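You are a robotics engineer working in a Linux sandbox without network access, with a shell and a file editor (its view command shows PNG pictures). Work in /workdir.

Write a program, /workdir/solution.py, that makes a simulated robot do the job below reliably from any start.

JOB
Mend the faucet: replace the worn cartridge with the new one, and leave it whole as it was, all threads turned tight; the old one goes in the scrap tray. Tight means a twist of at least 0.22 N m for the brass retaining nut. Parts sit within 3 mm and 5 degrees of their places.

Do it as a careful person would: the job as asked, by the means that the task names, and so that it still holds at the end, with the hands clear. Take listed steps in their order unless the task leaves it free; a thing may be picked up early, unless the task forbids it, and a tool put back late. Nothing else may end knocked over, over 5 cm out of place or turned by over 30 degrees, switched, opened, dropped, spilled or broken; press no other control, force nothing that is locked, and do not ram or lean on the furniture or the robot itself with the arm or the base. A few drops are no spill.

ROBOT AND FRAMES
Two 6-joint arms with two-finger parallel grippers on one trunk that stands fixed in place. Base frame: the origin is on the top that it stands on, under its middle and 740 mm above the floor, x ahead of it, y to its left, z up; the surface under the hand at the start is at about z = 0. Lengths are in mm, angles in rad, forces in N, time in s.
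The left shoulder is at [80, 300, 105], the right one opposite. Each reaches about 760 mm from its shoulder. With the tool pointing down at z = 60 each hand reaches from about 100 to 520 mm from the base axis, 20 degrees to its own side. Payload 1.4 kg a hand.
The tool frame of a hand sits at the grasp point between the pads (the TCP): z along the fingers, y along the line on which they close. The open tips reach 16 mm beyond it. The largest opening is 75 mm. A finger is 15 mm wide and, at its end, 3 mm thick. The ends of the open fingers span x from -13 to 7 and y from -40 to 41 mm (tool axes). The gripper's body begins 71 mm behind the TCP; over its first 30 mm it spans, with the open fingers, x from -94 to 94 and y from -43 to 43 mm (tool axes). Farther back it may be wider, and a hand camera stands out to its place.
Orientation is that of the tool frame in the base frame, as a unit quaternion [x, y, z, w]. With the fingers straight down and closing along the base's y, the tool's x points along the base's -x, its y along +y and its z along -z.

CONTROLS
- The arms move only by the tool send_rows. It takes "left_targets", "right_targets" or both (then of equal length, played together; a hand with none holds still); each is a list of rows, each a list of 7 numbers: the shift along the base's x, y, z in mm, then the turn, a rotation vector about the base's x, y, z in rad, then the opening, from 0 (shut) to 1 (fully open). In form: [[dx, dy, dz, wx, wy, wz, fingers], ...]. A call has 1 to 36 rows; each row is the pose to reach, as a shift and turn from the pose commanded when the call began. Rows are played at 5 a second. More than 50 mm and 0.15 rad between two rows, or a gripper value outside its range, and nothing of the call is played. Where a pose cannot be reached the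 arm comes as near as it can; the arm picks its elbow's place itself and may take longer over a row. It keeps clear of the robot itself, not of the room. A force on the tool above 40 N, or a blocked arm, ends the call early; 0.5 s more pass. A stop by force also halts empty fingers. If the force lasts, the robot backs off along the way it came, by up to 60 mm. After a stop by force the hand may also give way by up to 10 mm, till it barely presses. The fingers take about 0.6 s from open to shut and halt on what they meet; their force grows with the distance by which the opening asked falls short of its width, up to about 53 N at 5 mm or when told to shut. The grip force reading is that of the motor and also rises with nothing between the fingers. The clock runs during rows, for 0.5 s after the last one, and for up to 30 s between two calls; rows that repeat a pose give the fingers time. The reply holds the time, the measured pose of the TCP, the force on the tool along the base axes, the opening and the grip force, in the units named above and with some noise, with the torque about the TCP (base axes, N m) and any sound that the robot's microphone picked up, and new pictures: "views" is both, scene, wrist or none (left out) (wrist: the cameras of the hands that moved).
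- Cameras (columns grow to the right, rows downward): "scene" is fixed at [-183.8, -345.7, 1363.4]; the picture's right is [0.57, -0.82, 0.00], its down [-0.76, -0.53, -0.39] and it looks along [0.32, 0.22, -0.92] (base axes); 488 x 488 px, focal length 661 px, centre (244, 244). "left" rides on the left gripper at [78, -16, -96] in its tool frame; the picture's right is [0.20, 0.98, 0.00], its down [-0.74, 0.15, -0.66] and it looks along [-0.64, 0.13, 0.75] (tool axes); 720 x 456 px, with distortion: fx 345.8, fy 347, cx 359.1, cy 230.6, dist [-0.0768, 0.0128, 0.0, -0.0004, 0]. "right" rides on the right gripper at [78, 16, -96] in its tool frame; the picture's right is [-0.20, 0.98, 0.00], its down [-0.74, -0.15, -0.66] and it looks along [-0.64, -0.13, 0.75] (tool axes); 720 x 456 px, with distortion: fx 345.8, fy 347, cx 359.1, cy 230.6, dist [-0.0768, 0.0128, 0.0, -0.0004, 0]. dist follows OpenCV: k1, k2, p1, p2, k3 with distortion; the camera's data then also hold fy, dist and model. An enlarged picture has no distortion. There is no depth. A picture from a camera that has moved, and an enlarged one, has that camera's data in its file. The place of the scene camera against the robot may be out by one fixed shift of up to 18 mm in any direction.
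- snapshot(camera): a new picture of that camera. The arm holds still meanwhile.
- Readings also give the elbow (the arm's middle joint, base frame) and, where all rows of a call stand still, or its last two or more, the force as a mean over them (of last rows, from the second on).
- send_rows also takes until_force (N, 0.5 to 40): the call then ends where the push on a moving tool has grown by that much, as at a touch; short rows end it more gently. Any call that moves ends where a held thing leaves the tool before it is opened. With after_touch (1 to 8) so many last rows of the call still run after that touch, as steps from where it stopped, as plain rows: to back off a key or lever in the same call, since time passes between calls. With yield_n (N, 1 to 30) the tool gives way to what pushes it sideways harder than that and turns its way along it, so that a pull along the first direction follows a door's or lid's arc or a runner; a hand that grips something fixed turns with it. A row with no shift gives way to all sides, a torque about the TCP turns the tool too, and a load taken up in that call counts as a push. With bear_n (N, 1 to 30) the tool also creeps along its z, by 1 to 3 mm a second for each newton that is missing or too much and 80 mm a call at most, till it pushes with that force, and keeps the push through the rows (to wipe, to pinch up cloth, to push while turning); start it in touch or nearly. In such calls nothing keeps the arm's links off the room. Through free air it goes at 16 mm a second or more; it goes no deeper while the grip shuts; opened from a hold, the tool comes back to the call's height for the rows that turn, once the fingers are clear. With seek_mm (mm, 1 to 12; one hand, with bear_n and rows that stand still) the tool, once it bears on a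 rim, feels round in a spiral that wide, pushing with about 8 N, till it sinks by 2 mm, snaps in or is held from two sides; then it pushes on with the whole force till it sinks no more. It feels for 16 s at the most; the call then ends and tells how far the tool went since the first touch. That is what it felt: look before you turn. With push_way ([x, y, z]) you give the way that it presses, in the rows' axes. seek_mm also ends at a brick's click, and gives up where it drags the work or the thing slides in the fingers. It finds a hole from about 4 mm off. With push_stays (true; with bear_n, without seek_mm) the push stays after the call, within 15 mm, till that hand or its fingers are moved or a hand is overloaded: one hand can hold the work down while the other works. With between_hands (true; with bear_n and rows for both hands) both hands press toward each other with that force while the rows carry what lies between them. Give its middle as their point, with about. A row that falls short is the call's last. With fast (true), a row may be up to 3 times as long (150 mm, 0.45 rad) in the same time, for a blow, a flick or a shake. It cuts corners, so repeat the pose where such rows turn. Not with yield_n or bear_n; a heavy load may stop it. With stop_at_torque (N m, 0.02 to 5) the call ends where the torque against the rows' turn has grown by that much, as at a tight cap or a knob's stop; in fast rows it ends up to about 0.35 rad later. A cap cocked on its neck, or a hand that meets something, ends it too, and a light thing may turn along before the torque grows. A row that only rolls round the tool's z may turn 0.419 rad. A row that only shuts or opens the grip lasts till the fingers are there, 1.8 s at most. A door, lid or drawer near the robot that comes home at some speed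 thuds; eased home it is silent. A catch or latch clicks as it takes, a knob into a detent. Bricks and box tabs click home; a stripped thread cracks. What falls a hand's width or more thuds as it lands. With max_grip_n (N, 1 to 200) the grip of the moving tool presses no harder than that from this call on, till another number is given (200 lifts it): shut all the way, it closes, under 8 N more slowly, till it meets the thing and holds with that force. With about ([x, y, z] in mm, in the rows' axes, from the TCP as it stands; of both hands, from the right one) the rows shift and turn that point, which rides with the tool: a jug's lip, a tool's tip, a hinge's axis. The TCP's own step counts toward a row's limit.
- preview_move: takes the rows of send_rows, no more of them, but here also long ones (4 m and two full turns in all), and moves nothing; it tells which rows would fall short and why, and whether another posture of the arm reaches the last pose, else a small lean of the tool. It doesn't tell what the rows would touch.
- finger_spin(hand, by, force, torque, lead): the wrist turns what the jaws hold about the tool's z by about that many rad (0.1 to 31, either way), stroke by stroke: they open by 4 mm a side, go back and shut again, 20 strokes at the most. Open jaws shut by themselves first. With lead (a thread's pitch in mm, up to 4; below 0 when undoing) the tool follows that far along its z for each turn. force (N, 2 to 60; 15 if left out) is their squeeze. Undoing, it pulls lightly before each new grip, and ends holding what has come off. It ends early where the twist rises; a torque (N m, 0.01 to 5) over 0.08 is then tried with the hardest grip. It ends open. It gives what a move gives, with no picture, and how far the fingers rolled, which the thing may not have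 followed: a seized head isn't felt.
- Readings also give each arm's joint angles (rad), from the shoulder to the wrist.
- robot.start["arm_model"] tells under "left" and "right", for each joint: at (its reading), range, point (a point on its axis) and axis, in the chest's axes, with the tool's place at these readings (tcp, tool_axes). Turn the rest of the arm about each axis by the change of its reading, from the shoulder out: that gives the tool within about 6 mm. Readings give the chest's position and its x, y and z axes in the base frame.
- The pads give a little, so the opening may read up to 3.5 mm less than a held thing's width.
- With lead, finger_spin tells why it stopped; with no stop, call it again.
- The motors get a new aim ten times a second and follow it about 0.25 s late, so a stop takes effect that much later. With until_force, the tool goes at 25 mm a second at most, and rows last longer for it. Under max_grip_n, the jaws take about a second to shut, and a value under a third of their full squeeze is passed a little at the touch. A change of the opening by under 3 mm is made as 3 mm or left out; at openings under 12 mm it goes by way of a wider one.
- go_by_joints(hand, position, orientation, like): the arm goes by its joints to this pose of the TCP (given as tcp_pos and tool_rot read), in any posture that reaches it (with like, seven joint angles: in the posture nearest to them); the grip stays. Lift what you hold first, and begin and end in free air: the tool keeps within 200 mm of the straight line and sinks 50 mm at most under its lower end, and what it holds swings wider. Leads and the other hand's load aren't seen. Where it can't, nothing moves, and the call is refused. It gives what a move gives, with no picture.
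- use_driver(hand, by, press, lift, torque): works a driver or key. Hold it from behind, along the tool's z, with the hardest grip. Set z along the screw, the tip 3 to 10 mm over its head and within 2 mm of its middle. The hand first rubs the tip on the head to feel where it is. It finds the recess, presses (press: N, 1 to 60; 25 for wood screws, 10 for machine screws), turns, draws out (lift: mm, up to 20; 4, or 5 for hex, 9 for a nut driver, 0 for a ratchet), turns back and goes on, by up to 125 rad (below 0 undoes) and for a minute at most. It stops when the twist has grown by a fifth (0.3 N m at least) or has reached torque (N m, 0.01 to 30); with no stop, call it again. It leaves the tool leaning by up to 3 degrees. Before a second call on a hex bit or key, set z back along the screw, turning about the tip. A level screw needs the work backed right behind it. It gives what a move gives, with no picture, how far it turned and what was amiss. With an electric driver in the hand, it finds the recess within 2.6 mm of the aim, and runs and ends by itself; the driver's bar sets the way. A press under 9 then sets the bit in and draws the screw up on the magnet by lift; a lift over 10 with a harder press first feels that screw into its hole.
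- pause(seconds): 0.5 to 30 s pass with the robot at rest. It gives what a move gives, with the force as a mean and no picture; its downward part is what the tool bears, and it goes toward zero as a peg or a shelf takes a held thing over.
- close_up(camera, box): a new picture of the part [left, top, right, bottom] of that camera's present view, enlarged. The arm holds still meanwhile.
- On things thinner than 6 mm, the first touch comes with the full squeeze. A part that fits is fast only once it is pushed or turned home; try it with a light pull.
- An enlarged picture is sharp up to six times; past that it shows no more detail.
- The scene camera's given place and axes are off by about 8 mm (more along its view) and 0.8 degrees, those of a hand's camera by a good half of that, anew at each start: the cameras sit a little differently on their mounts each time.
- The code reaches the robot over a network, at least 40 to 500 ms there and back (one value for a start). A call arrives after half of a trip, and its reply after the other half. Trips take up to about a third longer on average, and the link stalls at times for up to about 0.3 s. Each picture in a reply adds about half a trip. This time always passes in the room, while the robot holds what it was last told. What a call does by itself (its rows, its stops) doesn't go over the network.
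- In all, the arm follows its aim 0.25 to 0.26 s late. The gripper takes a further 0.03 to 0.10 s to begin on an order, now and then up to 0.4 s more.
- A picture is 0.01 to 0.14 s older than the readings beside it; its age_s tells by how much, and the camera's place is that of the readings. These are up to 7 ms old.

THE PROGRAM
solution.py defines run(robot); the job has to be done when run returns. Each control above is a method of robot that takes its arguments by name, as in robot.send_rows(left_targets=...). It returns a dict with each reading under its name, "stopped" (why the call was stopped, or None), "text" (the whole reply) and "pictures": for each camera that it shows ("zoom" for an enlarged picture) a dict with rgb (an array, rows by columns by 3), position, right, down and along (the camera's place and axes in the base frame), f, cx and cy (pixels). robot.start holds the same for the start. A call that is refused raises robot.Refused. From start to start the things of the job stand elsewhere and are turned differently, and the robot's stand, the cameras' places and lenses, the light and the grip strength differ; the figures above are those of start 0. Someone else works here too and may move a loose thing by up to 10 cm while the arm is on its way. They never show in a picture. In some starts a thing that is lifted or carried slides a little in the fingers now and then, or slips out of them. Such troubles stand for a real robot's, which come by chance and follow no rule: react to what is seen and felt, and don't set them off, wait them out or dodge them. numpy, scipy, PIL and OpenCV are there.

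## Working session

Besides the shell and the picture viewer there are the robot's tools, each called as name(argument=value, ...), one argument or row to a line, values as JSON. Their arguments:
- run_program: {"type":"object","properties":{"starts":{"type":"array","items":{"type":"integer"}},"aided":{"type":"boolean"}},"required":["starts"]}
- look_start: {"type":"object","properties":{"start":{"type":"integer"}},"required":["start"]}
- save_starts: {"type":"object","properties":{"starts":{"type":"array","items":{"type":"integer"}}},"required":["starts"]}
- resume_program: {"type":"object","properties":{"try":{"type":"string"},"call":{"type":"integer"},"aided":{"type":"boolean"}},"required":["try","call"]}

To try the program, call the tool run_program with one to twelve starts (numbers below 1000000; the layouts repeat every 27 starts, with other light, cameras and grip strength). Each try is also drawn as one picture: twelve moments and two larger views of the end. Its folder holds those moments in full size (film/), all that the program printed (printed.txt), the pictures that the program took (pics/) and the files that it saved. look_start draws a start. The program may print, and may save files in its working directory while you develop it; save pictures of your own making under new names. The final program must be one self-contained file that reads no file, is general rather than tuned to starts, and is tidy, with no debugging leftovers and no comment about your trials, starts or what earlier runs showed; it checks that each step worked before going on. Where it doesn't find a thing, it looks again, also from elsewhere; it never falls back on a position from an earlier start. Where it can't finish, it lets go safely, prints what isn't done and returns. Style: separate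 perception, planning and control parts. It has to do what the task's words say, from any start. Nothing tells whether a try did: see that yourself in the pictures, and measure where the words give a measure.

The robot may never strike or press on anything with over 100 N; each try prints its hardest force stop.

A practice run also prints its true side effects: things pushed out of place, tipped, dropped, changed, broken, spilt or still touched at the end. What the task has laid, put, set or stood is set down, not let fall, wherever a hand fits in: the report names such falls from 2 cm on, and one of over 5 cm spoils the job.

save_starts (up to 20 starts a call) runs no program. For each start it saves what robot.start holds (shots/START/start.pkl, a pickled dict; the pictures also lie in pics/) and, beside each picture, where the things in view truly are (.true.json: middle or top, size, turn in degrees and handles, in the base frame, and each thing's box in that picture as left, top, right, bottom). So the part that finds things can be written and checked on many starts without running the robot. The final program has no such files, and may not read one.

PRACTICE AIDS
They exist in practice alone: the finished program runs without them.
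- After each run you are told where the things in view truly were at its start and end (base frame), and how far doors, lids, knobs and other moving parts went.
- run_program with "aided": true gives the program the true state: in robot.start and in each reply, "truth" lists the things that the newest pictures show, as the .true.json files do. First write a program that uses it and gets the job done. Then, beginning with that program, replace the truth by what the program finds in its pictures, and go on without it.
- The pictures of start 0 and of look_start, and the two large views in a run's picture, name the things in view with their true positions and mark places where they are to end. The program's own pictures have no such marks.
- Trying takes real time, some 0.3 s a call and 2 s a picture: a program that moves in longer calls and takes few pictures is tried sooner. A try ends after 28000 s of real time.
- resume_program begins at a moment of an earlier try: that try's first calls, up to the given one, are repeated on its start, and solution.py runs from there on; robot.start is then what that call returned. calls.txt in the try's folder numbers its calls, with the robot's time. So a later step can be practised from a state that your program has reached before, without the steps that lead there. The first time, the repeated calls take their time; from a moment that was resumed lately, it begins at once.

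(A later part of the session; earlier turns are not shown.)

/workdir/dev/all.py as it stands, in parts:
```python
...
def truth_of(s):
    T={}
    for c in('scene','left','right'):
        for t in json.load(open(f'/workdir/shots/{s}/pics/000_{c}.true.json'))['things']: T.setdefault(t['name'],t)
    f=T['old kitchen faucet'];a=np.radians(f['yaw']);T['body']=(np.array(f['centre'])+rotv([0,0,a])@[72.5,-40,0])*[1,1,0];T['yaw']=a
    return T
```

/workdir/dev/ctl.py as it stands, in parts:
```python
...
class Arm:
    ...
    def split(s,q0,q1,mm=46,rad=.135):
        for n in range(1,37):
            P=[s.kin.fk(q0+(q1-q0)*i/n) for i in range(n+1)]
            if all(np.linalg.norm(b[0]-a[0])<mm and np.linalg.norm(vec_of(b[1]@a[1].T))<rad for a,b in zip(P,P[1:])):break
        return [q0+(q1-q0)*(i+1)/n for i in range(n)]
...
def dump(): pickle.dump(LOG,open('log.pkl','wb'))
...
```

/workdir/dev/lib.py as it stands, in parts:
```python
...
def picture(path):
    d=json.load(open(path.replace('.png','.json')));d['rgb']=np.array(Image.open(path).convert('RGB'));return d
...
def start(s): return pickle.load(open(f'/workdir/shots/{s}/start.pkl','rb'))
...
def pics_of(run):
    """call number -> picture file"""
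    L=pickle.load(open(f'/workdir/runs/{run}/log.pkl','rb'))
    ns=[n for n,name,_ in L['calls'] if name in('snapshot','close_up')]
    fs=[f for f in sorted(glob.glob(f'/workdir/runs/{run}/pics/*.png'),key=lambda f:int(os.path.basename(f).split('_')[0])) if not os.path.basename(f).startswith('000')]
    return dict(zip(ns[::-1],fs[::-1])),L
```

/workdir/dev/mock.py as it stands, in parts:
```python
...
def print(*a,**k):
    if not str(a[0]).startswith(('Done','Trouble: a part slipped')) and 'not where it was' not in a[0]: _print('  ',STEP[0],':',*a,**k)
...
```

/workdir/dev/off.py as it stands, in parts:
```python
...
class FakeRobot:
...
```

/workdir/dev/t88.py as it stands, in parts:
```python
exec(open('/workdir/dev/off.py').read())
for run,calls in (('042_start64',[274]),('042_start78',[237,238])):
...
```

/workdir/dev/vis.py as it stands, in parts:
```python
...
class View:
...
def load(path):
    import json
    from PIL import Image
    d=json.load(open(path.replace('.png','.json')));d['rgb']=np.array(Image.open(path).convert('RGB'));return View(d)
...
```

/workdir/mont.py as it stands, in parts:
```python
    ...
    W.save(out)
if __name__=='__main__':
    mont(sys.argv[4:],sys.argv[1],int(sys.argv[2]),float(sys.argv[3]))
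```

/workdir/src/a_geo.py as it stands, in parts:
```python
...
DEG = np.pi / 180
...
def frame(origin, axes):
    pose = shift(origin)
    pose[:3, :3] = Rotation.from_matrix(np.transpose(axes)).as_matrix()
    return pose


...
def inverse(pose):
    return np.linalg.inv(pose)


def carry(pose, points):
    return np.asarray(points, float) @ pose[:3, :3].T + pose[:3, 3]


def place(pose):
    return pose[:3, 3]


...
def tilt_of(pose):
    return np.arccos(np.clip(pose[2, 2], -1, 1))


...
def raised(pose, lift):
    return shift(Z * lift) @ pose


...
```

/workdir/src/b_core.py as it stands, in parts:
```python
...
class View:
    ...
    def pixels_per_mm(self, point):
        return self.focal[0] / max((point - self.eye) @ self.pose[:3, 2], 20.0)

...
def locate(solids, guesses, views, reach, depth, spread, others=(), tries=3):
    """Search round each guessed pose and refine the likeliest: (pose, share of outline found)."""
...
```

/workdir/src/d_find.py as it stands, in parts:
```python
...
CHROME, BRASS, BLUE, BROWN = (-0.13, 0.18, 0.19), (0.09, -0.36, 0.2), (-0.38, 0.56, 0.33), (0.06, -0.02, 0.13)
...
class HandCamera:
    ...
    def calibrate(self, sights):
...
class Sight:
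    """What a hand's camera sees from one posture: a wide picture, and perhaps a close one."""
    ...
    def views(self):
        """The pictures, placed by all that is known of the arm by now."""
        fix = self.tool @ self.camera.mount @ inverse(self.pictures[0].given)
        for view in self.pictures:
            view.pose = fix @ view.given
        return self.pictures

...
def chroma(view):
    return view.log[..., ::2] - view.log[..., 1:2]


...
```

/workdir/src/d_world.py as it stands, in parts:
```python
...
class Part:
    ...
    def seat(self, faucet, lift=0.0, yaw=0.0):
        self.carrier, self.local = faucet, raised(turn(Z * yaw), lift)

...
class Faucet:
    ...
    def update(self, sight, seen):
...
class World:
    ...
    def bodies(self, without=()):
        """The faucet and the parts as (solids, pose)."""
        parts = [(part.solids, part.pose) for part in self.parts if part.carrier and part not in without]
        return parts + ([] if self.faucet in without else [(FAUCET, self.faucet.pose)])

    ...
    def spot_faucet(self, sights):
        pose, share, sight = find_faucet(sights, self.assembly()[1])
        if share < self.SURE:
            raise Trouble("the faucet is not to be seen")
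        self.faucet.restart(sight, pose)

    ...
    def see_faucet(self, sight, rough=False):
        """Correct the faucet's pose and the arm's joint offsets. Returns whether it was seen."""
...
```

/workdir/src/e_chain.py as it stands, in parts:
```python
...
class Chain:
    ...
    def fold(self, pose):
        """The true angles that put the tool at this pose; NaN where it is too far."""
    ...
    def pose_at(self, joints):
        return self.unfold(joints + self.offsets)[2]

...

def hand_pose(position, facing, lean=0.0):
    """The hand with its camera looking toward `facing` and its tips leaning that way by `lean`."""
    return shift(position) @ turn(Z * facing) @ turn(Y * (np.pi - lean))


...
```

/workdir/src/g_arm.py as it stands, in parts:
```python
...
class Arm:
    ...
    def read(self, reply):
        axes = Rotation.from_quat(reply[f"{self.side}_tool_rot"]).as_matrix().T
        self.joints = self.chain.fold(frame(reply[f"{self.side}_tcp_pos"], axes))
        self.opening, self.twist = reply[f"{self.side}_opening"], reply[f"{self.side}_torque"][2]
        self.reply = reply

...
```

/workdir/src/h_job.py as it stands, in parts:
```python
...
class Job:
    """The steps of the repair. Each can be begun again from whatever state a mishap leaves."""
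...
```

save_starts(
  starts=[132,133,134,135],
)

```text
shots/132: start.pkl, pics/000_scene.true.json, pics/000_right.true.json, pics/000_left.true.json
shots/133: start.pkl, pics/000_scene.true.json, pics/000_right.true.json, pics/000_left.true.json
shots/134: start.pkl, pics/000_scene.true.json, pics/000_right.true.json, pics/000_left.true.json
shots/135: start.pkl, pics/000_scene.true.json, pics/000_right.true.json, pics/000_left.true.json
```

```bash
cd /workdir && cat > dev/seat.py <<'E'
"""collect the cartridge gauge sights of unaided runs"""
import sys
exec(open('/workdir/dev/off.py').read())
def num(p): return int(os.path.basename(p).split('_')[0])
def collect(run):
    n=int(run.split('start')[1]);job=Job(FakeRobot(start(n)));w=job.world;F=truth_of(n)['F']
    P=sorted(glob.glob(f'/workdir/runs/{run}/pics/*.png'),key=num);wide=[p for p in P if 'zoom' not in p and num(p)]
    zoom={num(p):p for p in P if 'zoom' in p};side=lambda p:int('left' in os.path.basename(p))
    for i,a in enumerate(job.arms):
        a.stations=[Sight(a.camera,picture(p),75) for p in [p for p in wide if side(p)==i][:10]];a.camera.calibrate(a.stations)
    w.spot_faucet(job.arms[0].stations+job.arms[1].stations)
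    for p in wide[20:]:
        if num(p)+1 in zoom: break
        w.see_faucet(Sight(job.arms[side(p)].camera,picture(p),75),rough=True)
    for p in w.parts: p.carrier=None
    w.new.seat(w.faucet,2);out=[]
    for p in wide:
        if num(p)+1 not in zoom: continue
        a=job.arms[side(p)];d=json.load(open(p.replace('.png','.json')))
        tool=a.chain.pose_at(a.chain.fold(frame(d['position'],[d[k] for k in('right','down','along')])@inverse(a.camera.given)))
        x,y,z=carry(inverse(w.faucet.steady),place(tool))
        if np.hypot(x,y)>14 or not 130<z<202: continue
        pic=picture(p);zv=View(picture(zoom[num(p)+1]));s=Sight(a.camera,pic,40.7);v=s.views[0]
        half=zv.size[0]/2/zv.focal[0]*v.focal[0]/v.pixels_per_mm(w.new.middle)
        c=chroma(zv)-a.camera.table_colour;blue=(np.linalg.norm(c-BLUE[:2],axis=2)<.3).mean();brass=(np.linalg.norm(c-BRASS[:2],axis=2)<.2).mean()
        out.append((num(p),side(p),z,half,blue,brass,p,zoom[num(p)+1]))
    return job,out
if __name__=='__main__':
    for run in sys.argv[1:]:
        job,out=collect(run);w=job.world
        pickle.dump(dict(arms=[dict(offsets=a.chain.offsets,cam={k:v for k,v in vars(a.camera).items() if k!='chain'}) for a in job.arms],
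            faucet={k:v for k,v in vars(w.faucet).items() if k!='chains'},out=out),open(f'/workdir/runs/{run}/seat.pkl','wb'))
        print(run,' '.join(f"{o[0]}:z{o[2]:.0f},r{o[3]:.0f},b{o[4]*100:.0f},y{o[5]*100:.0f}" for o in out if o[4]>.004),flush=True)
E
export OMP_NUM_THREADS=1; (python3 dev/seat.py 043_start123 045_start130 > /tmp/s1.txt 2>&1 & python3 dev/seat.py 045_start131 045_start124 > /tmp/s2.txt 2>&1; wait); cat /tmp/s1.txt /tmp/s2.txt
```

```text
043_start123 264:z142,r89,b1,y2 299:z192,r124,b4,y1 302:z192,r125,b4,y1 305:z174,r104,b5,y1 311:z194,r74,b5,y2 314:z140,r89,b3,y1 320:z140,r72,b5,y1 333:z163,r71,b6,y2 337:z167,r72,b5,y2 340:z166,r71,b5,y2 352:z195,r74,b5,y2 355:z140,r89,b3,y1 361:z140,r71,b5,y1 374:z165,r72,b6,y2 377:z168,r73,b5,y2 380:z165,r72,b5,y2 395:z199,r128,b2,y5 398:z170,r95,b1,y6 401:z170,r96,b1,y6 405:z170,r95,b1,y6 408:z172,r97,b2,y6 411:z172,r97,b1,y6 415:z173,r99,b1,y6 419:z175,r100,b2,y6 422:z171,r96,b2,y6 426:z172,r97,b2,y6 429:z173,r98,b2,y6 432:z173,r99,b1,y6 435:z173,r98,b1,y6 438:z173,r99,b1,y6 442:z173,r98,b1,y6 446:z173,r98,b1,y6 449:z174,r99,b2,y6 452:z172,r97,b1,y6 455:z172,r97,b1,y6 459:z169,r94,b1,y6 462:z172,r97,b2,y6 465:z175,r99,b2,y6 468:z171,r96,b1,y6 499:z195,r75,b5,y2 502:z137,r89,b3,y1 508:z140,r71,b5,y1 525:z164,r72,b6,y2 529:z166,r73,b5,y2 532:z165,r72,b6,y2 535:z193,r74,b5,y2 538:z143,r90,b3,y1 545:z144,r73,b5,y2 553:z141,r73,b4,y2 566:z163,r71,b5,y2 569:z167,r72,b5,y2 572:z160,r71,b5,y2 586:z198,r128,b1,y4 589:z169,r97,b1,y6 595:z195,r75,b1,y7 653:z139,r72,b2,y6 669:z190,r133,b0,y2
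045_start130 224:z192,r90,b0,y4 227:z142,r90,b1,y4 262:z198,r131,b4,y2 265:z190,r122,b4,y1 268:z192,r125,b4,y1 271:z174,r104,b5,y1 274:z174,r105,b5,y1 277:z174,r104,b5,y1 281:z176,r107,b5,y1 284:z173,r104,b5,y1 290:z195,r74,b5,y2 293:z139,r89,b3,y1 306:z141,r73,b5,y2 320:z164,r71,b6,y2 323:z166,r73,b5,y2 326:z166,r72,b5,y2 338:z194,r74,b5,y2 341:z138,r88,b3,y1 347:z139,r72,b5,y2 361:z166,r71,b6,y2 364:z169,r73,b5,y2 367:z167,r72,b5,y2 436:z196,r74,b5,y2 439:z137,r89,b3,y1 447:z141,r72,b5,y2 459:z165,r71,b6,y2 462:z167,r73,b5,y2 465:z167,r72,b5,y2 533:z194,r74,b5,y2 536:z138,r88,b3,y1 551:z142,r74,b5,y2 568:z165,r71,b6,y2 571:z166,r72,b5,y2 574:z168,r72,b6,y2 577:z191,r74,b5,y2 581:z141,r90,b3,y1 588:z144,r72,b5,y2 595:z145,r74,b5,y2 615:z137,r72,b4,y2 626:z164,r71,b5,y2 629:z165,r72,b5,y2 632:z165,r72,b5,y2 645:z197,r131,b2,y5 649:z166,r95,b1,y6 652:z167,r97,b1,y6 655:z167,r97,b1,y6 658:z169,r100,b1,y6 661:z165,r94,b1,y6 667:z198,r75,b1,y7 670:z143,r92,b1,y5 728:z140,r72,b2,y6 744:z188,r131,b0,y2
045_start131 222:z142,r89,b1,y2 258:z201,r134,b4,y1 262:z194,r125,b4,y1 265:z193,r123,b5,y1 269:z192,r123,b5,y1 272:z177,r105,b6,y1 275:z175,r103,b6,y1 278:z177,r105,b6,y1 281:z177,r105,b6,y1 284:z177,r105,b6,y1 291:z193,r73,b5,y2 361:z195,r75,b5,y2 430:z199,r76,b5,y2 499:z194,r74,b5,y2 568:z199,r76,b5,y2 636:z194,r74,b5,y2 705:z198,r76,b5,y2 772:z198,r76,b5,y2 840:z201,r76,b5,y2 908:z199,r76,b5,y2
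045_start124 95:z166,r102,b3,y0 215:z190,r91,b2,y2 218:z141,r91,b1,y2 252:z200,r132,b4,y1 255:z191,r122,b5,y1 258:z193,r124,b5,y1 261:z194,r125,b5,y1 265:z176,r105,b5,y1 271:z199,r74,b6,y2 274:z150,r92,b4,y1 282:z146,r75,b4,y2 295:z167,r73,b5,y2 298:z168,r72,b5,y2 302:z163,r73,b5,y2 315:z199,r129,b2,y5 319:z194,r124,b2,y5 322:z193,r121,b2,y5 325:z170,r97,b1,y6 328:z171,r97,b1,y6 331:z172,r98,b1,y6 337:z198,r75,b1,y7 396:z144,r73,b2,y6 411:z194,r133,b0,y2 421:z183,r122,b0,y2 424:z159,r95,b1,y1
```

```bash
cd /workdir && export OMP_NUM_THREADS=1 OPENBLAS_NUM_THREADS=1; R=$(cd runs; ls -d 043_start* 045_start* | grep -v "123\|130\|131\|124"); A=$(echo "$R" | head -10); B=$(echo "$R" | tail -n +11); (python3 dev/seat.py $A > /tmp/s1.txt 2>&1 & python3 dev/seat.py $B > /tmp/s2.txt 2>&1; wait); grep -c . /tmp/s1.txt /tmp/s2.txt; grep -i error /tmp/s[12].txt
cat > dev/seat2.py <<'E'
import sys
exec(open('/workdir/dev/off.py').read())
def load_run(run):
    S=pickle.load(open(f'/workdir/runs/{run}/seat.pkl','rb'));job=Job(FakeRobot(start(int(run.split('start')[1]))));w=job.world
    for a,s in zip(job.arms,S['arms']): a.chain.offsets=s['offsets'];vars(a.camera).update(s['cam'])
    vars(w.faucet).update(S['faucet'])
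    for p in w.parts: p.carrier=None
    w.new.seat(w.faucet,2)
    def sights():
        for n,side,z,half,blue,brass,p,q in S['out']:
            if 68<half<80 and blue>.03 and brass<.035:
                s=Sight(job.arms[side].camera,picture(p),22.7 if z<155 else 50.7 if z<180 else 40.7);s.pictures.append(View(picture(q)))
                w.new.seat(w.faucet,2)
                if w.see_faucet(s): yield n,z,s
    return job,sights()
def tight(w,s):
    part=w.new;spread=[0.1,0.1,4,0.005,0.005,0.002]
    pose,share=s.locate(part.solids,[raised(w.faucet.pose,l) for l in(0,3,6)],0,0,spread,w.bodies(without=[part]))
    return inverse(w.faucet.pose)@pose,share
def loose(w,s,spread=[.7,.7,4,0.05,0.05,0.002]):
    part=w.new
    pose,share=s.locate(part.solids,[raised(w.faucet.pose,l) for l in(0,3,6)],0,0,spread,w.bodies(without=[part]))
    return inverse(w.faucet.pose)@pose,share
def show(L): m=carry(L,Z*116)-Z*116;return "xy %5.1f %5.1f z %4.1f tilt %5.1f %5.1f"%(*m,*(L[:2,2]/DEG))
if __name__=='__main__':
  for run in sys.argv[1:]:
    job,sights=load_run(run);w=job.world;print(run)
    for n,z,s in sights:
        a,b=tight(w,s),loose(w,s)
        print(f"  {n} z{z:.0f} tight {a[0][2,3]:4.1f} {a[1]:.2f} | loose {show(b[0])} {b[1]:.2f}",flush=True)
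E
(python3 dev/seat2.py 043_start123 045_start131 045_start124 045_start125 > /tmp/s1.txt 2>&1 & python3 dev/seat2.py 045_start130 045_start126 045_start127 > /tmp/s2.txt 2>&1; wait); cat /tmp/s1.txt /tmp/s2.txt
```

```text
/tmp/s1.txt:10
/tmp/s2.txt:10
043_start123
  311 z194 tight -0.4 0.36 | loose xy  -0.4  -1.6 z  3.1 tilt  -1.2  -3.8 0.68
  320 z140 tight  0.9 0.54 | loose xy  -1.0  -0.6 z  3.3 tilt  -1.6  -1.2 0.73
  333 z163 tight  4.6 0.47 | loose xy   0.3  -0.8 z  4.3 tilt  -1.6  -3.1 0.75
  337 z167 tight -0.4 0.37 | loose xy  -0.4  -1.5 z  2.9 tilt  -1.5  -3.7 0.69
  340 z166 tight  4.9 0.30 | loose xy  -1.2  -1.3 z  4.0 tilt  -2.0  -3.5 0.75
  352 z195 tight -0.3 0.36 | loose xy  -0.4  -1.6 z  3.2 tilt  -1.3  -3.8 0.69
  361 z140 tight  1.8 0.55 | loose xy  -1.3  -0.1 z  3.2 tilt  -2.7  -1.2 0.74
  374 z165 tight  5.2 0.60 | loose xy   0.2  -0.4 z  4.7 tilt  -2.3  -2.4 0.74
  377 z168 tight -0.1 0.34 | loose xy  -0.6  -1.4 z  3.5 tilt  -2.2  -3.0 0.71
  380 z165 tight -0.3 0.37 | loose xy  -1.2  -1.0 z  3.5 tilt  -2.6  -3.2 0.78
  499 z195 tight -0.6 0.34 | loose xy  -0.6  -1.6 z  3.2 tilt  -1.6  -3.9 0.68
  508 z140 tight  1.6 0.38 | loose xy  -1.0  -0.9 z  4.1 tilt  -1.2  -2.8 0.76
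  525 z164 tight  2.7 0.39 | loose xy   0.9  -0.6 z  4.2 tilt   0.9  -2.6 0.73
  529 z166 tight  2.0 0.59 | loose xy   0.4  -1.0 z  3.1 tilt   0.9  -2.7 0.76
  532 z165 tight  3.6 0.41 | loose xy  -0.4  -1.0 z  4.9 tilt   0.3  -2.6 0.78
  535 z193 tight  2.1 0.57 | loose xy   0.5  -1.3 z  3.9 tilt   1.0  -3.1 0.74
  545 z144 tight  3.7 0.70 | loose xy   0.3  -0.3 z  3.8 tilt   0.1   0.2 0.74
  553 z141 tight -1.0 0.60 | loose xy   0.3  -0.6 z  0.4 tilt   1.6   0.0 0.67
  566 z163 tight -0.2 0.64 | loose xy   0.6   0.6 z  1.4 tilt   0.3   0.2 0.68
  569 z167 tight -0.3 0.70 | loose xy   0.1  -0.6 z  0.8 tilt   0.3  -0.4 0.75
  572 z160 tight -0.5 0.72 | loose xy  -1.0  -0.0 z  1.2 tilt  -0.2  -0.1 0.78
045_start131
  291 z193 tight  5.3 0.29 | loose xy   0.5  -1.4 z  3.7 tilt   1.3  -4.0 0.70
  361 z195 tight  5.3 0.28 | loose xy   0.5  -1.4 z  3.7 tilt   1.4  -4.0 0.69
  430 z199 tight  5.5 0.29 | loose xy   0.5  -1.4 z  3.8 tilt   1.4  -4.0 0.69
  499 z194 tight  5.4 0.28 | loose xy   0.5  -1.4 z  3.7 tilt   1.4  -4.0 0.70
  568 z199 tight  5.6 0.28 | loose xy   0.5  -1.4 z  3.7 tilt   1.5  -4.0 0.69
  636 z194 tight  5.5 0.28 | loose xy   0.4  -1.4 z  3.6 tilt   1.3  -4.0 0.70
  705 z198 tight  5.4 0.28 | loose xy   0.5  -1.4 z  3.8 tilt   1.4  -3.9 0.70
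  772 z198 tight  2.7 0.28 | loose xy   0.4  -1.4 z  3.6 tilt   1.3  -4.0 0.69
  840 z201 tight  5.3 0.27 | loose xy   0.5  -1.4 z  3.7 tilt   1.4  -3.9 0.69
  908 z199 tight  2.6 0.29 | loose xy   0.4  -1.4 z  3.5 tilt   1.5  -4.0 0.66
045_start124
  271 z199 tight  5.9 0.68 | loose xy   0.7  -0.0 z  6.0 tilt  -2.0   1.0 0.74
  282 z146 tight -1.2 0.63 | loose xy   0.7  -0.4 z -0.2 tilt   0.3   1.0 0.66
  295 z167 tight -0.3 0.64 | loose xy   0.9   0.8 z  1.8 tilt  -0.1   0.6 0.73
  298 z168 tight -1.2 0.63 | loose xy   1.1  -0.5 z  1.0 tilt   0.2  -0.2 0.69
  302 z163 tight -0.1 0.62 | loose xy  -0.5  -1.0 z  1.7 tilt  -0.1  -0.1 0.70
045_start125
  277 z191 tight  2.3 0.58 | loose xy  -0.4  -1.2 z  4.3 tilt  -0.1  -1.0 0.65
  287 z139 tight -1.3 0.63 | loose xy  -0.7  -0.4 z -0.2 tilt  -0.2  -0.5 0.67
  302 z161 tight -0.1 0.70 | loose xy   0.5   0.4 z  0.9 tilt   0.2  -0.2 0.73
  305 z164 tight -0.1 0.74 | loose xy  -0.2  -0.6 z  0.8 tilt   0.1  -0.3 0.76
  308 z163 tight -0.8 0.72 | loose xy  -1.1   0.2 z  1.1 tilt  -0.2  -0.3 0.78
045_start130
  290 z195 tight  0.6 0.45 | loose xy  -0.5  -1.2 z  3.4 tilt  -1.0  -3.0 0.66
  306 z141 tight  1.1 0.47 | loose xy  -1.0  -0.5 z  3.2 tilt  -1.8  -2.5 0.76
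  320 z164 tight  4.4 0.45 | loose xy   0.2  -0.9 z  4.3 tilt  -1.8  -3.4 0.80
  323 z166 tight -0.8 0.43 | loose xy  -0.6  -1.1 z  2.4 tilt  -2.1  -3.9 0.73
  326 z166 tight  4.9 0.28 | loose xy  -1.1  -1.3 z  3.4 tilt  -2.2  -3.5 0.71
  338 z194 tight -1.3 0.38 | loose xy  -0.7  -1.3 z  2.6 tilt  -2.3  -3.9 0.73
  347 z139 tight  1.9 0.52 | loose xy  -0.9  -0.2 z  3.7 tilt  -1.4  -1.8 0.79
  361 z166 tight  4.5 0.45 | loose xy   0.2  -0.9 z  4.5 tilt  -1.4  -3.3 0.79
  364 z169 tight -0.2 0.44 | loose xy  -0.6  -1.0 z  2.1 tilt  -1.9  -3.8 0.74
  367 z167 tight  1.7 0.31 | loose xy  -1.1  -1.2 z  3.6 tilt  -1.9  -3.4 0.73
  436 z196 tight -0.2 0.43 | loose xy  -0.5  -1.3 z  3.0 tilt  -1.6  -3.9 0.73
  447 z141 tight  1.6 0.43 | loose xy  -0.8  -0.7 z  3.5 tilt  -0.8  -2.5 0.78
  459 z165 tight  3.9 0.40 | loose xy   0.2  -1.0 z  4.3 tilt  -1.2  -3.6 0.79
  462 z167 tight -0.6 0.45 | loose xy  -0.5  -1.2 z  2.2 tilt  -1.6  -4.2 0.71
  465 z167 tight  4.9 0.28 | loose xy  -1.1  -1.4 z  3.8 tilt  -1.7  -3.6 0.71
  533 z194 tight -0.9 0.44 | loose xy  -0.5  -1.4 z  2.7 tilt  -1.5  -4.3 0.70
  551 z142 tight  1.4 0.35 | loose xy  -0.5  -0.9 z  3.6 tilt  -0.5  -2.5 0.76
  568 z165 tight  2.3 0.35 | loose xy   0.9  -0.8 z  4.4 tilt   1.1  -2.8 0.80
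  571 z166 tight  1.3 0.59 | loose xy   0.3  -0.9 z  2.7 tilt   1.1  -3.1 0.74
  574 z168 tight  2.5 0.35 | loose xy  -0.5  -1.1 z  4.7 tilt   0.5  -2.8 0.72
  577 z191 tight  1.6 0.61 | loose xy   0.3  -1.2 z  3.4 tilt   1.1  -3.2 0.74
  588 z144 tight  3.9 0.69 | loose xy   0.4  -0.6 z  4.1 tilt   0.1   0.1 0.76
  595 z145 tight  1.8 0.39 | loose xy  -0.7   0.9 z  3.7 tilt  -0.7   2.2 0.73
  615 z137 tight -1.1 0.61 | loose xy   0.8  -0.4 z  0.3 tilt   0.7  -0.4 0.69
  626 z164 tight -0.5 0.71 | loose xy   0.7   0.3 z  1.0 tilt   0.3   0.1 0.76
  629 z165 tight -0.5 0.77 | loose xy   0.2  -0.3 z  0.1 tilt  -0.2  -0.3 0.78
  632 z165 tight -0.1 0.75 | loose xy  -0.6   0.1 z  1.0 tilt  -0.2  -0.3 0.77
045_start126
  271 z195 tight  4.5 0.53 | loose xy   0.6  -0.7 z  5.6 tilt   1.0   0.0 0.69
  283 z142 tight  4.6 0.66 | loose xy  -0.3  -0.0 z  4.2 tilt  -0.6   0.4 0.68
  290 z139 tight -0.3 0.61 | loose xy  -0.5  -0.0 z  0.4 tilt  -0.3   0.1 0.65
  302 z162 tight -1.0 0.70 | loose xy   1.1  -0.0 z  1.1 tilt   0.3   0.2 0.75
  305 z165 tight -0.4 0.66 | loose xy   0.3  -1.0 z  1.1 tilt   0.1  -0.3 0.75
  308 z164 tight  0.4 0.75 | loose xy  -0.5   0.2 z  1.5 tilt  -0.3   0.1 0.76
045_start127
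  287 z193 tight  2.8 0.55 | loose xy  -0.2  -1.4 z  5.1 tilt  -0.1  -0.8 0.69
  297 z142 tight  5.2 0.58 | loose xy  -0.2   0.4 z  4.2 tilt  -1.6   1.4 0.68
  304 z140 tight -0.8 0.66 | loose xy  -0.5  -0.3 z -0.1 tilt  -0.2  -0.9 0.74
  318 z163 tight -0.3 0.67 | loose xy   0.6  -0.2 z  1.4 tilt   0.9  -0.5 0.69
  321 z163 tight -0.4 0.70 | loose xy  -0.6  -0.7 z  1.3 tilt  -0.1  -0.2 0.74
  324 z165 tight -0.4 0.66 | loose xy  -0.6   0.6 z  1.1 tilt   0.1   0.5 0.70
```

```bash
cd /workdir && export OMP_NUM_THREADS=1 OPENBLAS_NUM_THREADS=1; cat > dev/seat3.py <<'E'
exec(open('/workdir/dev/seat2.py').read().split("if __name__")[0])
for run in sys.argv[1:]:
    job,sights=load_run(run);w=job.world;rows=[]
    for n,z,s in sights:
        fits=[tight(w,s)]+[loose(w,s,[a,a,4,b,b,.002]) for a,b in((.7,.05),(1,.05),(.4,.05),(.5,.025))]
        rows.append((n,z,[(carry(L,Z*116)[2]-116,sh,tilt_of(L)/DEG) for L,sh in fits]))
    pickle.dump(rows,open(f'/workdir/runs/{run}/seat3.pkl','wb'))
E
R=$(cd runs; ls -d 043_start* 045_start*); A=$(echo "$R" | head -14); B=$(echo "$R" | tail -n +15); (python3 dev/seat3.py $A > /tmp/s1.txt 2>&1 & python3 dev/seat3.py $B > /tmp/s2.txt 2>&1; wait); cat /tmp/s[12].txt
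python3 - <<'E'
import glob,pickle,numpy as np
G={}
for f in sorted(glob.glob('/workdir/runs/04[35]_start*/seat3.pkl')):
    rows=pickle.load(open(f,'rb'));print(f.split('/')[-2][-3:],' '.join(f"{'ACH'[int(z>180)*2+int(155<z<=180)]}{r[1][0]:.1f}/{r[1][2]:.0f}" for n,z,r in rows))
    if '131' in f: ok=len(rows)
    else: ok=len(rows)-4
    for i,(n,z,r) in enumerate(rows): G.setdefault(('held' if z<155 else 'check' if z<180 else 'hover',i>=ok),[]).append(r)
for k in sorted(G):
    a=np.array(G[k]);print(k,len(a),' | '.join(f"{a[:,j,0].min():.1f}..{a[:,j,0].max():.1f} s>={a[:,j,1].min():.2f}" for j in range(5)))
E
for f in runs/0[34]*/log.txt; do grep -A3 "stroke True" $f | grep -B2 "gauge new cartridge lift [2-9]" | grep gauge | sed "s|^|$f |" ; done | cut -c1-190 | head -40
```

```text
112 H5.2/4 A-0.0/1 C1.1/0 C1.2/1 C1.1/0
113 H4.2/3 A4.1/1 A0.1/1 C1.4/1 C1.2/1 C1.5/0
114 H3.4/3 A3.7/2 A-0.2/0 C1.1/0 C0.9/0 C1.4/0
115 H6.1/1 A-0.1/1 C1.4/0 C1.4/0 C1.3/0
116 H1.8/0 A0.2/0 C0.7/0 C1.5/0 C1.5/0
117 H4.9/3 A3.6/2 A0.9/1 C0.8/0 C1.3/0 C1.4/0
118 H5.6/2 A4.1/2 A-0.2/1 C0.8/0 C1.5/1 C1.2/0
119 H5.0/2 A0.1/0 C1.1/0 C0.6/0 C1.1/0
120 H5.5/0 A0.0/1 C1.3/1 C1.5/1 C1.7/1
121 H2.0/1 A1.2/0 C1.8/1 C1.9/1 C2.1/0
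122 H5.3/1 A3.7/1 A0.7/1 C2.4/1 C1.9/1 C1.4/0
123 H3.1/4 A3.3/2 C4.3/4 C2.9/4 C4.0/4 H3.2/4 A3.2/3 C4.7/3 C3.5/4 C3.5/4 H3.2/4 A4.1/3 C4.2/3 C3.1/3 C4.9/3 H3.9/3 A3.8/0 A0.4/2 C1.4/0 C0.8/1 C1.2/0
124 H6.0/2 A-0.2/1 C1.8/1 C1.0/0 C1.7/0
125 H4.3/1 A-0.2/1 C0.9/0 C0.8/0 C1.1/0
126 H5.6/1 A4.2/1 A0.4/0 C1.1/0 C1.1/0 C1.5/0
127 H5.1/1 A4.2/2 A-0.1/1 C1.4/1 C1.3/0 C1.1/0
128 H5.4/1 A4.0/0 A0.3/1 C0.8/0 C1.2/1 C1.2/0
129 H4.6/3 A0.0/1 C1.1/1 C1.4/1 C1.5/0
130 H3.4/3 A3.2/3 C4.3/4 C2.4/4 C3.4/4 H2.6/5 A3.7/2 C4.5/4 C2.1/4 C3.6/4 H3.0/4 A3.5/3 C4.3/4 C2.2/5 C3.8/4 H2.7/5 A3.6/3 C4.4/3 C2.7/3 C4.7/3 H3.4/3 A4.1/0 A3.7/2 A0.3/1 C1.0/0 C0.1/0 C1.0/0
131 H3.7/4 H3.7/4 H3.8/4 H3.7/4 H3.7/4 H3.6/4 H3.8/4 H3.6/4 H3.7/4 H3.5/4
132 H6.2/0 A-0.1/0 C1.7/0 C1.6/1 C1.6/0
133 H5.5/1 A-0.5/1 C2.0/1 C2.4/1 C1.6/0
134 H5.2/3 A0.9/1 C2.0/1 C1.5/0
135 H5.0/1 A3.9/2 A0.3/1 C1.1/0 C1.2/1 C1.4/0
('check', False) 21 -0.8..5.2 s>=0.28 | 2.1..4.9 s>=0.69 | 2.8..4.9 s>=0.70 | -0.1..5.0 s>=0.50 | 0.8..5.0 s>=0.59
('check', True) 68 -1.3..0.5 s>=0.55 | 0.1..2.4 s>=0.62 | 0.4..3.1 s>=0.63 | -0.0..1.5 s>=0.58 | 0.1..1.6 s>=0.61
('held', False) 19 0.9..5.3 s>=0.35 | 3.2..4.2 s>=0.60 | 3.4..4.3 s>=0.64 | 1.9..5.2 s>=0.58 | 2.7..5.0 s>=0.58
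('held', True) 23 -1.7..0.4 s>=0.53 | -0.5..1.2 s>=0.60 | -0.3..1.5 s>=0.60 | -0.8..0.7 s>=0.59 | -0.7..0.9 s>=0.60
('hover', False) 39 -1.3..5.9 s>=0.27 | 1.8..6.2 s>=0.61 | 2.3..6.2 s>=0.61 | 0.8..5.9 s>=0.56 | 1.3..6.0 s>=0.57
('hover', True) 1 2.9..2.9 s>=0.42 | 5.2..5.2 s>=0.71 | 5.8..5.8 s>=0.72 | 4.4..4.4 s>=0.69 | 4.9..4.9 s>=0.70
runs/032_start43/log.txt 226 t=386     gauge new cartridge lift 3.9 yaw 164.9 T [173.0, -32.0, 121.0] yaw 179.0 tilt 2 z [81.0, 161.0]
runs/032_start46/log.txt 235 t=484     gauge new cartridge lift 3.6 yaw -42.6 T [193.0, 31.0, 120.0] yaw -94.0 tilt 3 z [80.0, 161.0]
runs/032_start46/log.txt 242 t=494     gauge new cartridge lift 4.0 yaw -14.3 T [193.0, 30.0, 120.0] yaw -66.0 tilt 3 z [80.0, 161.0]
runs/032_start46/log.txt 249 t=509     gauge new cartridge lift 4.1 yaw 77.2 T [195.0, 30.0, 120.0] yaw 25.0 tilt 3 z [80.0, 161.0]
runs/033_start33/log.txt 369 t=814     gauge new cartridge lift 2.0 yaw -15.0 T [156.0, -63.0, 120.0] yaw 17.0 tilt 3 z [80.0, 161.0]
runs/033_start38/log.txt 277 t=578     gauge new cartridge lift 3.9 yaw -177.7 T [251.0, -62.0, 121.0] yaw -153.0 tilt 1 z [81.0, 161.0]
runs/033_start43/log.txt 248 t=449     gauge new cartridge lift 3.9 yaw 133.7 T [173.0, -32.0, 120.0] yaw 178.0 tilt 3 z [80.0, 161.0]
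runs/033_start43/log.txt 255 t=456     gauge new cartridge lift 3.7 yaw 140.2 T [172.0, -32.0, 121.0] yaw -176.0 tilt 1 z [81.0, 161.0]
runs/033_start47/log.txt 345 t=605     gauge new cartridge lift 3.3 yaw 74.6 T [225.0, -92.0, 121.0] yaw -95.0 tilt 3 z [80.0, 162.0]
runs/033_start57/log.txt 274 t=536     gauge new cartridge lift 4.6 yaw -11.0 T [237.0, -115.0, 120.0] yaw 161.0 tilt 2 z [80.0, 161.0]
runs/033_start61/log.txt 316 t=621     gauge new cartridge lift 3.3 yaw 147.9 T [213.0, -182.0, 120.0] yaw -171.0 tilt 2 z [80.0, 160.0]
runs/034_start52/log.txt 229 t=386     gauge new cartridge lift 3.3 yaw 164.0 T [164.0, -95.0, 121.0] yaw 180.0 tilt 1 z [81.0, 160.0]
runs/034_start54/log.txt 226 t=416     gauge new cartridge lift 4.1 yaw 155.3 T [191.0, -158.0, 121.0] yaw 21.0 tilt 1 z [81.0, 161.0]
runs/034_start60/log.txt 278 t=555     gauge new cartridge lift 3.8 yaw -108.1 T [155.0, -62.0, 120.0] yaw -57.0 tilt 3 z [80.0, 161.0]
runs/034_start60/log.txt 285 t=563     gauge new cartridge lift 3.6 yaw -106.4 T [155.0, -62.0, 120.0] yaw -56.0 tilt 3 z [80.0, 160.0]
runs/034_start62/log.txt 323 t=660     gauge new cartridge lift 4.4 yaw -105.2 T [204.0, 36.0, 120.0] yaw -23.0 tilt 1 z [81.0, 160.0]
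runs/036_start70/log.txt 245 t=412     gauge new cartridge lift 3.5 yaw -28.2 T [172.0, -32.0, 120.0] yaw 13.0 tilt 1 z [81.0, 160.0]
runs/036_start73/log.txt 229 t=403     gauge new cartridge lift 5.0 yaw 136.5 T [193.0, 31.0, 120.0] yaw -96.0 tilt 3 z [80.0, 160.0]
runs/036_start73/log.txt 236 t=414     gauge new cartridge lift 4.4 yaw -131.2 T [195.0, 30.0, 120.0] yaw -5.0 tilt 1 z [81.0, 160.0]
runs/036_start84/log.txt 271 t=516     gauge new cartridge lift 4.3 yaw -18.8 T [237.0, -115.0, 121.0] yaw 162.0 tilt 1 z [81.0, 161.0]
runs/042_start66/log.txt 292 t=518     gauge new cartridge lift 4.6 yaw 166.3 T [229.0, -42.0, 120.0] yaw -156.0 tilt 3 z [80.0, 161.0]
```

```bash
cd /workdir && python3 - <<'E'
import glob,pickle,numpy as np
M={True:[],False:[]}
for f in sorted(glob.glob('/workdir/runs/04[35]_start*/seat3.pkl')):
    rows=pickle.load(open(f,'rb'));C=[np.array(r)[:,0] for n,z,r in rows if 155<z<=180]
    T=[np.mean(C[i:i+3],0) for i in range(0,len(C),3)]
    for i,t in enumerate(T): M[i==len(T)-1].append(t)
for k,v in M.items(): print(k,len(v),np.min(v,0).round(1),np.max(v,0).round(1))
E
grep -l "does not drop\|not down in\|not to be seen on the" runs/*/log.txt runs/*/printed.txt 2>/dev/null | tr '\n' ' '; echo; grep -h "stroke\|gauge new" runs/034_start60/log.txt | grep -B1 "gauge new" | cut -c1-150;  grep -h "stroke\|gauge new" runs/032_start46/log.txt | grep -B1 "gauge new" | cut -c1-150
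for p in nut dome lever; do echo $p; grep -h -B1 "gauge $p" runs/03[3-6]*/log.txt runs/042*/log.txt | grep "fit " | awk '{print $6}' | sort -n | awk '{a[NR]=$1} END{print NR,a[1],a[2],a[3],a[int(NR*.05)],a[int(NR/2)]}'; done
```

```text
True 23 [-0.5  0.7  0.9  0.4  0.6] [-0.1  2.   2.5  1.3  1.6]
False 7 [1.6 3.4 3.7 2.1 2.7] [3.  4.1 4.3 3.6 3.8]
runs/035_start50/log.txt runs/037_start104/printed.txt runs/043_start123/printed.txt runs/045_start130/printed.txt runs/045_start131/printed.txt 
188 t=406     stroke False lift 6.4 twist 0.02 open 31.2 [-0.9 0.8 2.2 0.8 0.4 0.3]
250 t=520     gauge new cartridge lift 3.5 yaw -120.4 T [155.0, -62.0, 120.0] yaw -82.0 tilt 4 z [79.0, 161.0]
257 t=534     stroke True lift 3.5 twist 0.01 open 23.0 [-0.5 0.7 -0.1 0.9 0.1 173.2]
259 t=534     gauge new cartridge lift 0.7 yaw -109.9 T [155.0, -61.0, 121.0] yaw -71.0 tilt 3 z [80.0, 161.0]
276 t=555     stroke True lift 0.7 twist 0.02 open 23.5 [-0.5 -0.5 0.3 -0.1 0.7 159.5]
278 t=555     gauge new cartridge lift 3.8 yaw -108.1 T [155.0, -62.0, 120.0] yaw -57.0 tilt 3 z [80.0, 161.0]
283 t=563     stroke True lift 3.8 twist 0.0 open 23.2 [-0.6 -0.6 -1.0 0.3 0.5 162.0]
285 t=563     gauge new cartridge lift 3.6 yaw -106.4 T [155.0, -62.0, 120.0] yaw -56.0 tilt 3 z [80.0, 160.0]
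290 t=580     stroke False lift 3.6 twist -0.04 open 23.0 [1.1 0.2 4.3 0.7 -0.2 0.6]
292 t=580     gauge new cartridge lift 3.0 yaw 91.3 T [156.0, -62.0, 121.0] yaw 141.0 tilt 1 z [80.0, 161.0]
297 t=594     stroke True lift 3.0 twist 0.0 open 23.0 [-1.6 -5.6 -1.2 -0.8 -0.0 -87.0]
299 t=594     gauge new cartridge lift -0.6 yaw -160.6 T [156.0, -62.0, 117.0] yaw -114.0 tilt 1 z [77.0, 157.0]
312 t=612     gauge new cartridge lift -0.4 yaw -160.6 T [156.0, -62.0, 117.0] yaw -113.0 tilt 0 z [77.0, 156.0]
315 t=618     gauge new cartridge lift -0.6 yaw -160.6 T [156.0, -62.0, 117.0] yaw -113.0 tilt 0 z [77.0, 156.0]
318 t=624     gauge new cartridge lift 0.6 yaw -160.6 T [156.0, -62.0, 117.0] yaw -113.0 tilt 0 z [77.0, 156.0]
155 t=335     stroke False lift 7.2 twist -0.02 open 31.4 [-1.5 -1.8 -1.7 -0.6 0.5 -0.1]
226 t=469     gauge new cartridge lift 1.6 yaw -45.1 T [193.0, 31.0, 120.0] yaw -97.0 tilt 2 z [80.0, 160.0]
233 t=484     stroke True lift 1.6 twist 0.0 open 23.2 [0.9 -1.4 0.1 0.3 -0.4 164.3]
235 t=484     gauge new cartridge lift 3.6 yaw -42.6 T [193.0, 31.0, 120.0] yaw -94.0 tilt 3 z [80.0, 161.0]
240 t=494     stroke True lift 3.6 twist 0.03 open 23.1 [-0.5 1.0 -1.9 -0.3 0.2 -167.3]
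242 t=494     gauge new cartridge lift 4.0 yaw -14.3 T [193.0, 30.0, 120.0] yaw -66.0 tilt 3 z [80.0, 161.0]
247 t=509     stroke True lift 4.0 twist 0.04 open 22.5 [-1.4 1.3 -0.6 0.2 0.6 -106.0]
249 t=509     gauge new cartridge lift 4.1 yaw 77.2 T [195.0, 30.0, 120.0] yaw 25.0 tilt 3 z [80.0, 161.0]
254 t=528     stroke False lift 4.1 twist -0.02 open 22.7 [0.5 -1.8 -2.7 -0.5 -0.1 -0.1]
256 t=528     gauge new cartridge lift 4.1 yaw -86.9 T [195.0, 30.0, 121.0] yaw -139.0 tilt 1 z [81.0, 160.0]
261 t=540     stroke True lift 4.1 twist 0.01 open 22.8 [1.9 -1.5 -3.6 -0.6 1.5 -176.4]
263 t=540     gauge new cartridge lift 1.0 yaw -53.6 T [194.0, 30.0, 117.0] yaw -108.0 tilt 1 z [77.0, 157.0]
nut
168 0.69 0.71 0.72 0.73 0.80
dome
59 0.59 0.62 0.65 0.62 0.78
lever
54 0.78 0.78 0.79 0.78 0.86
```

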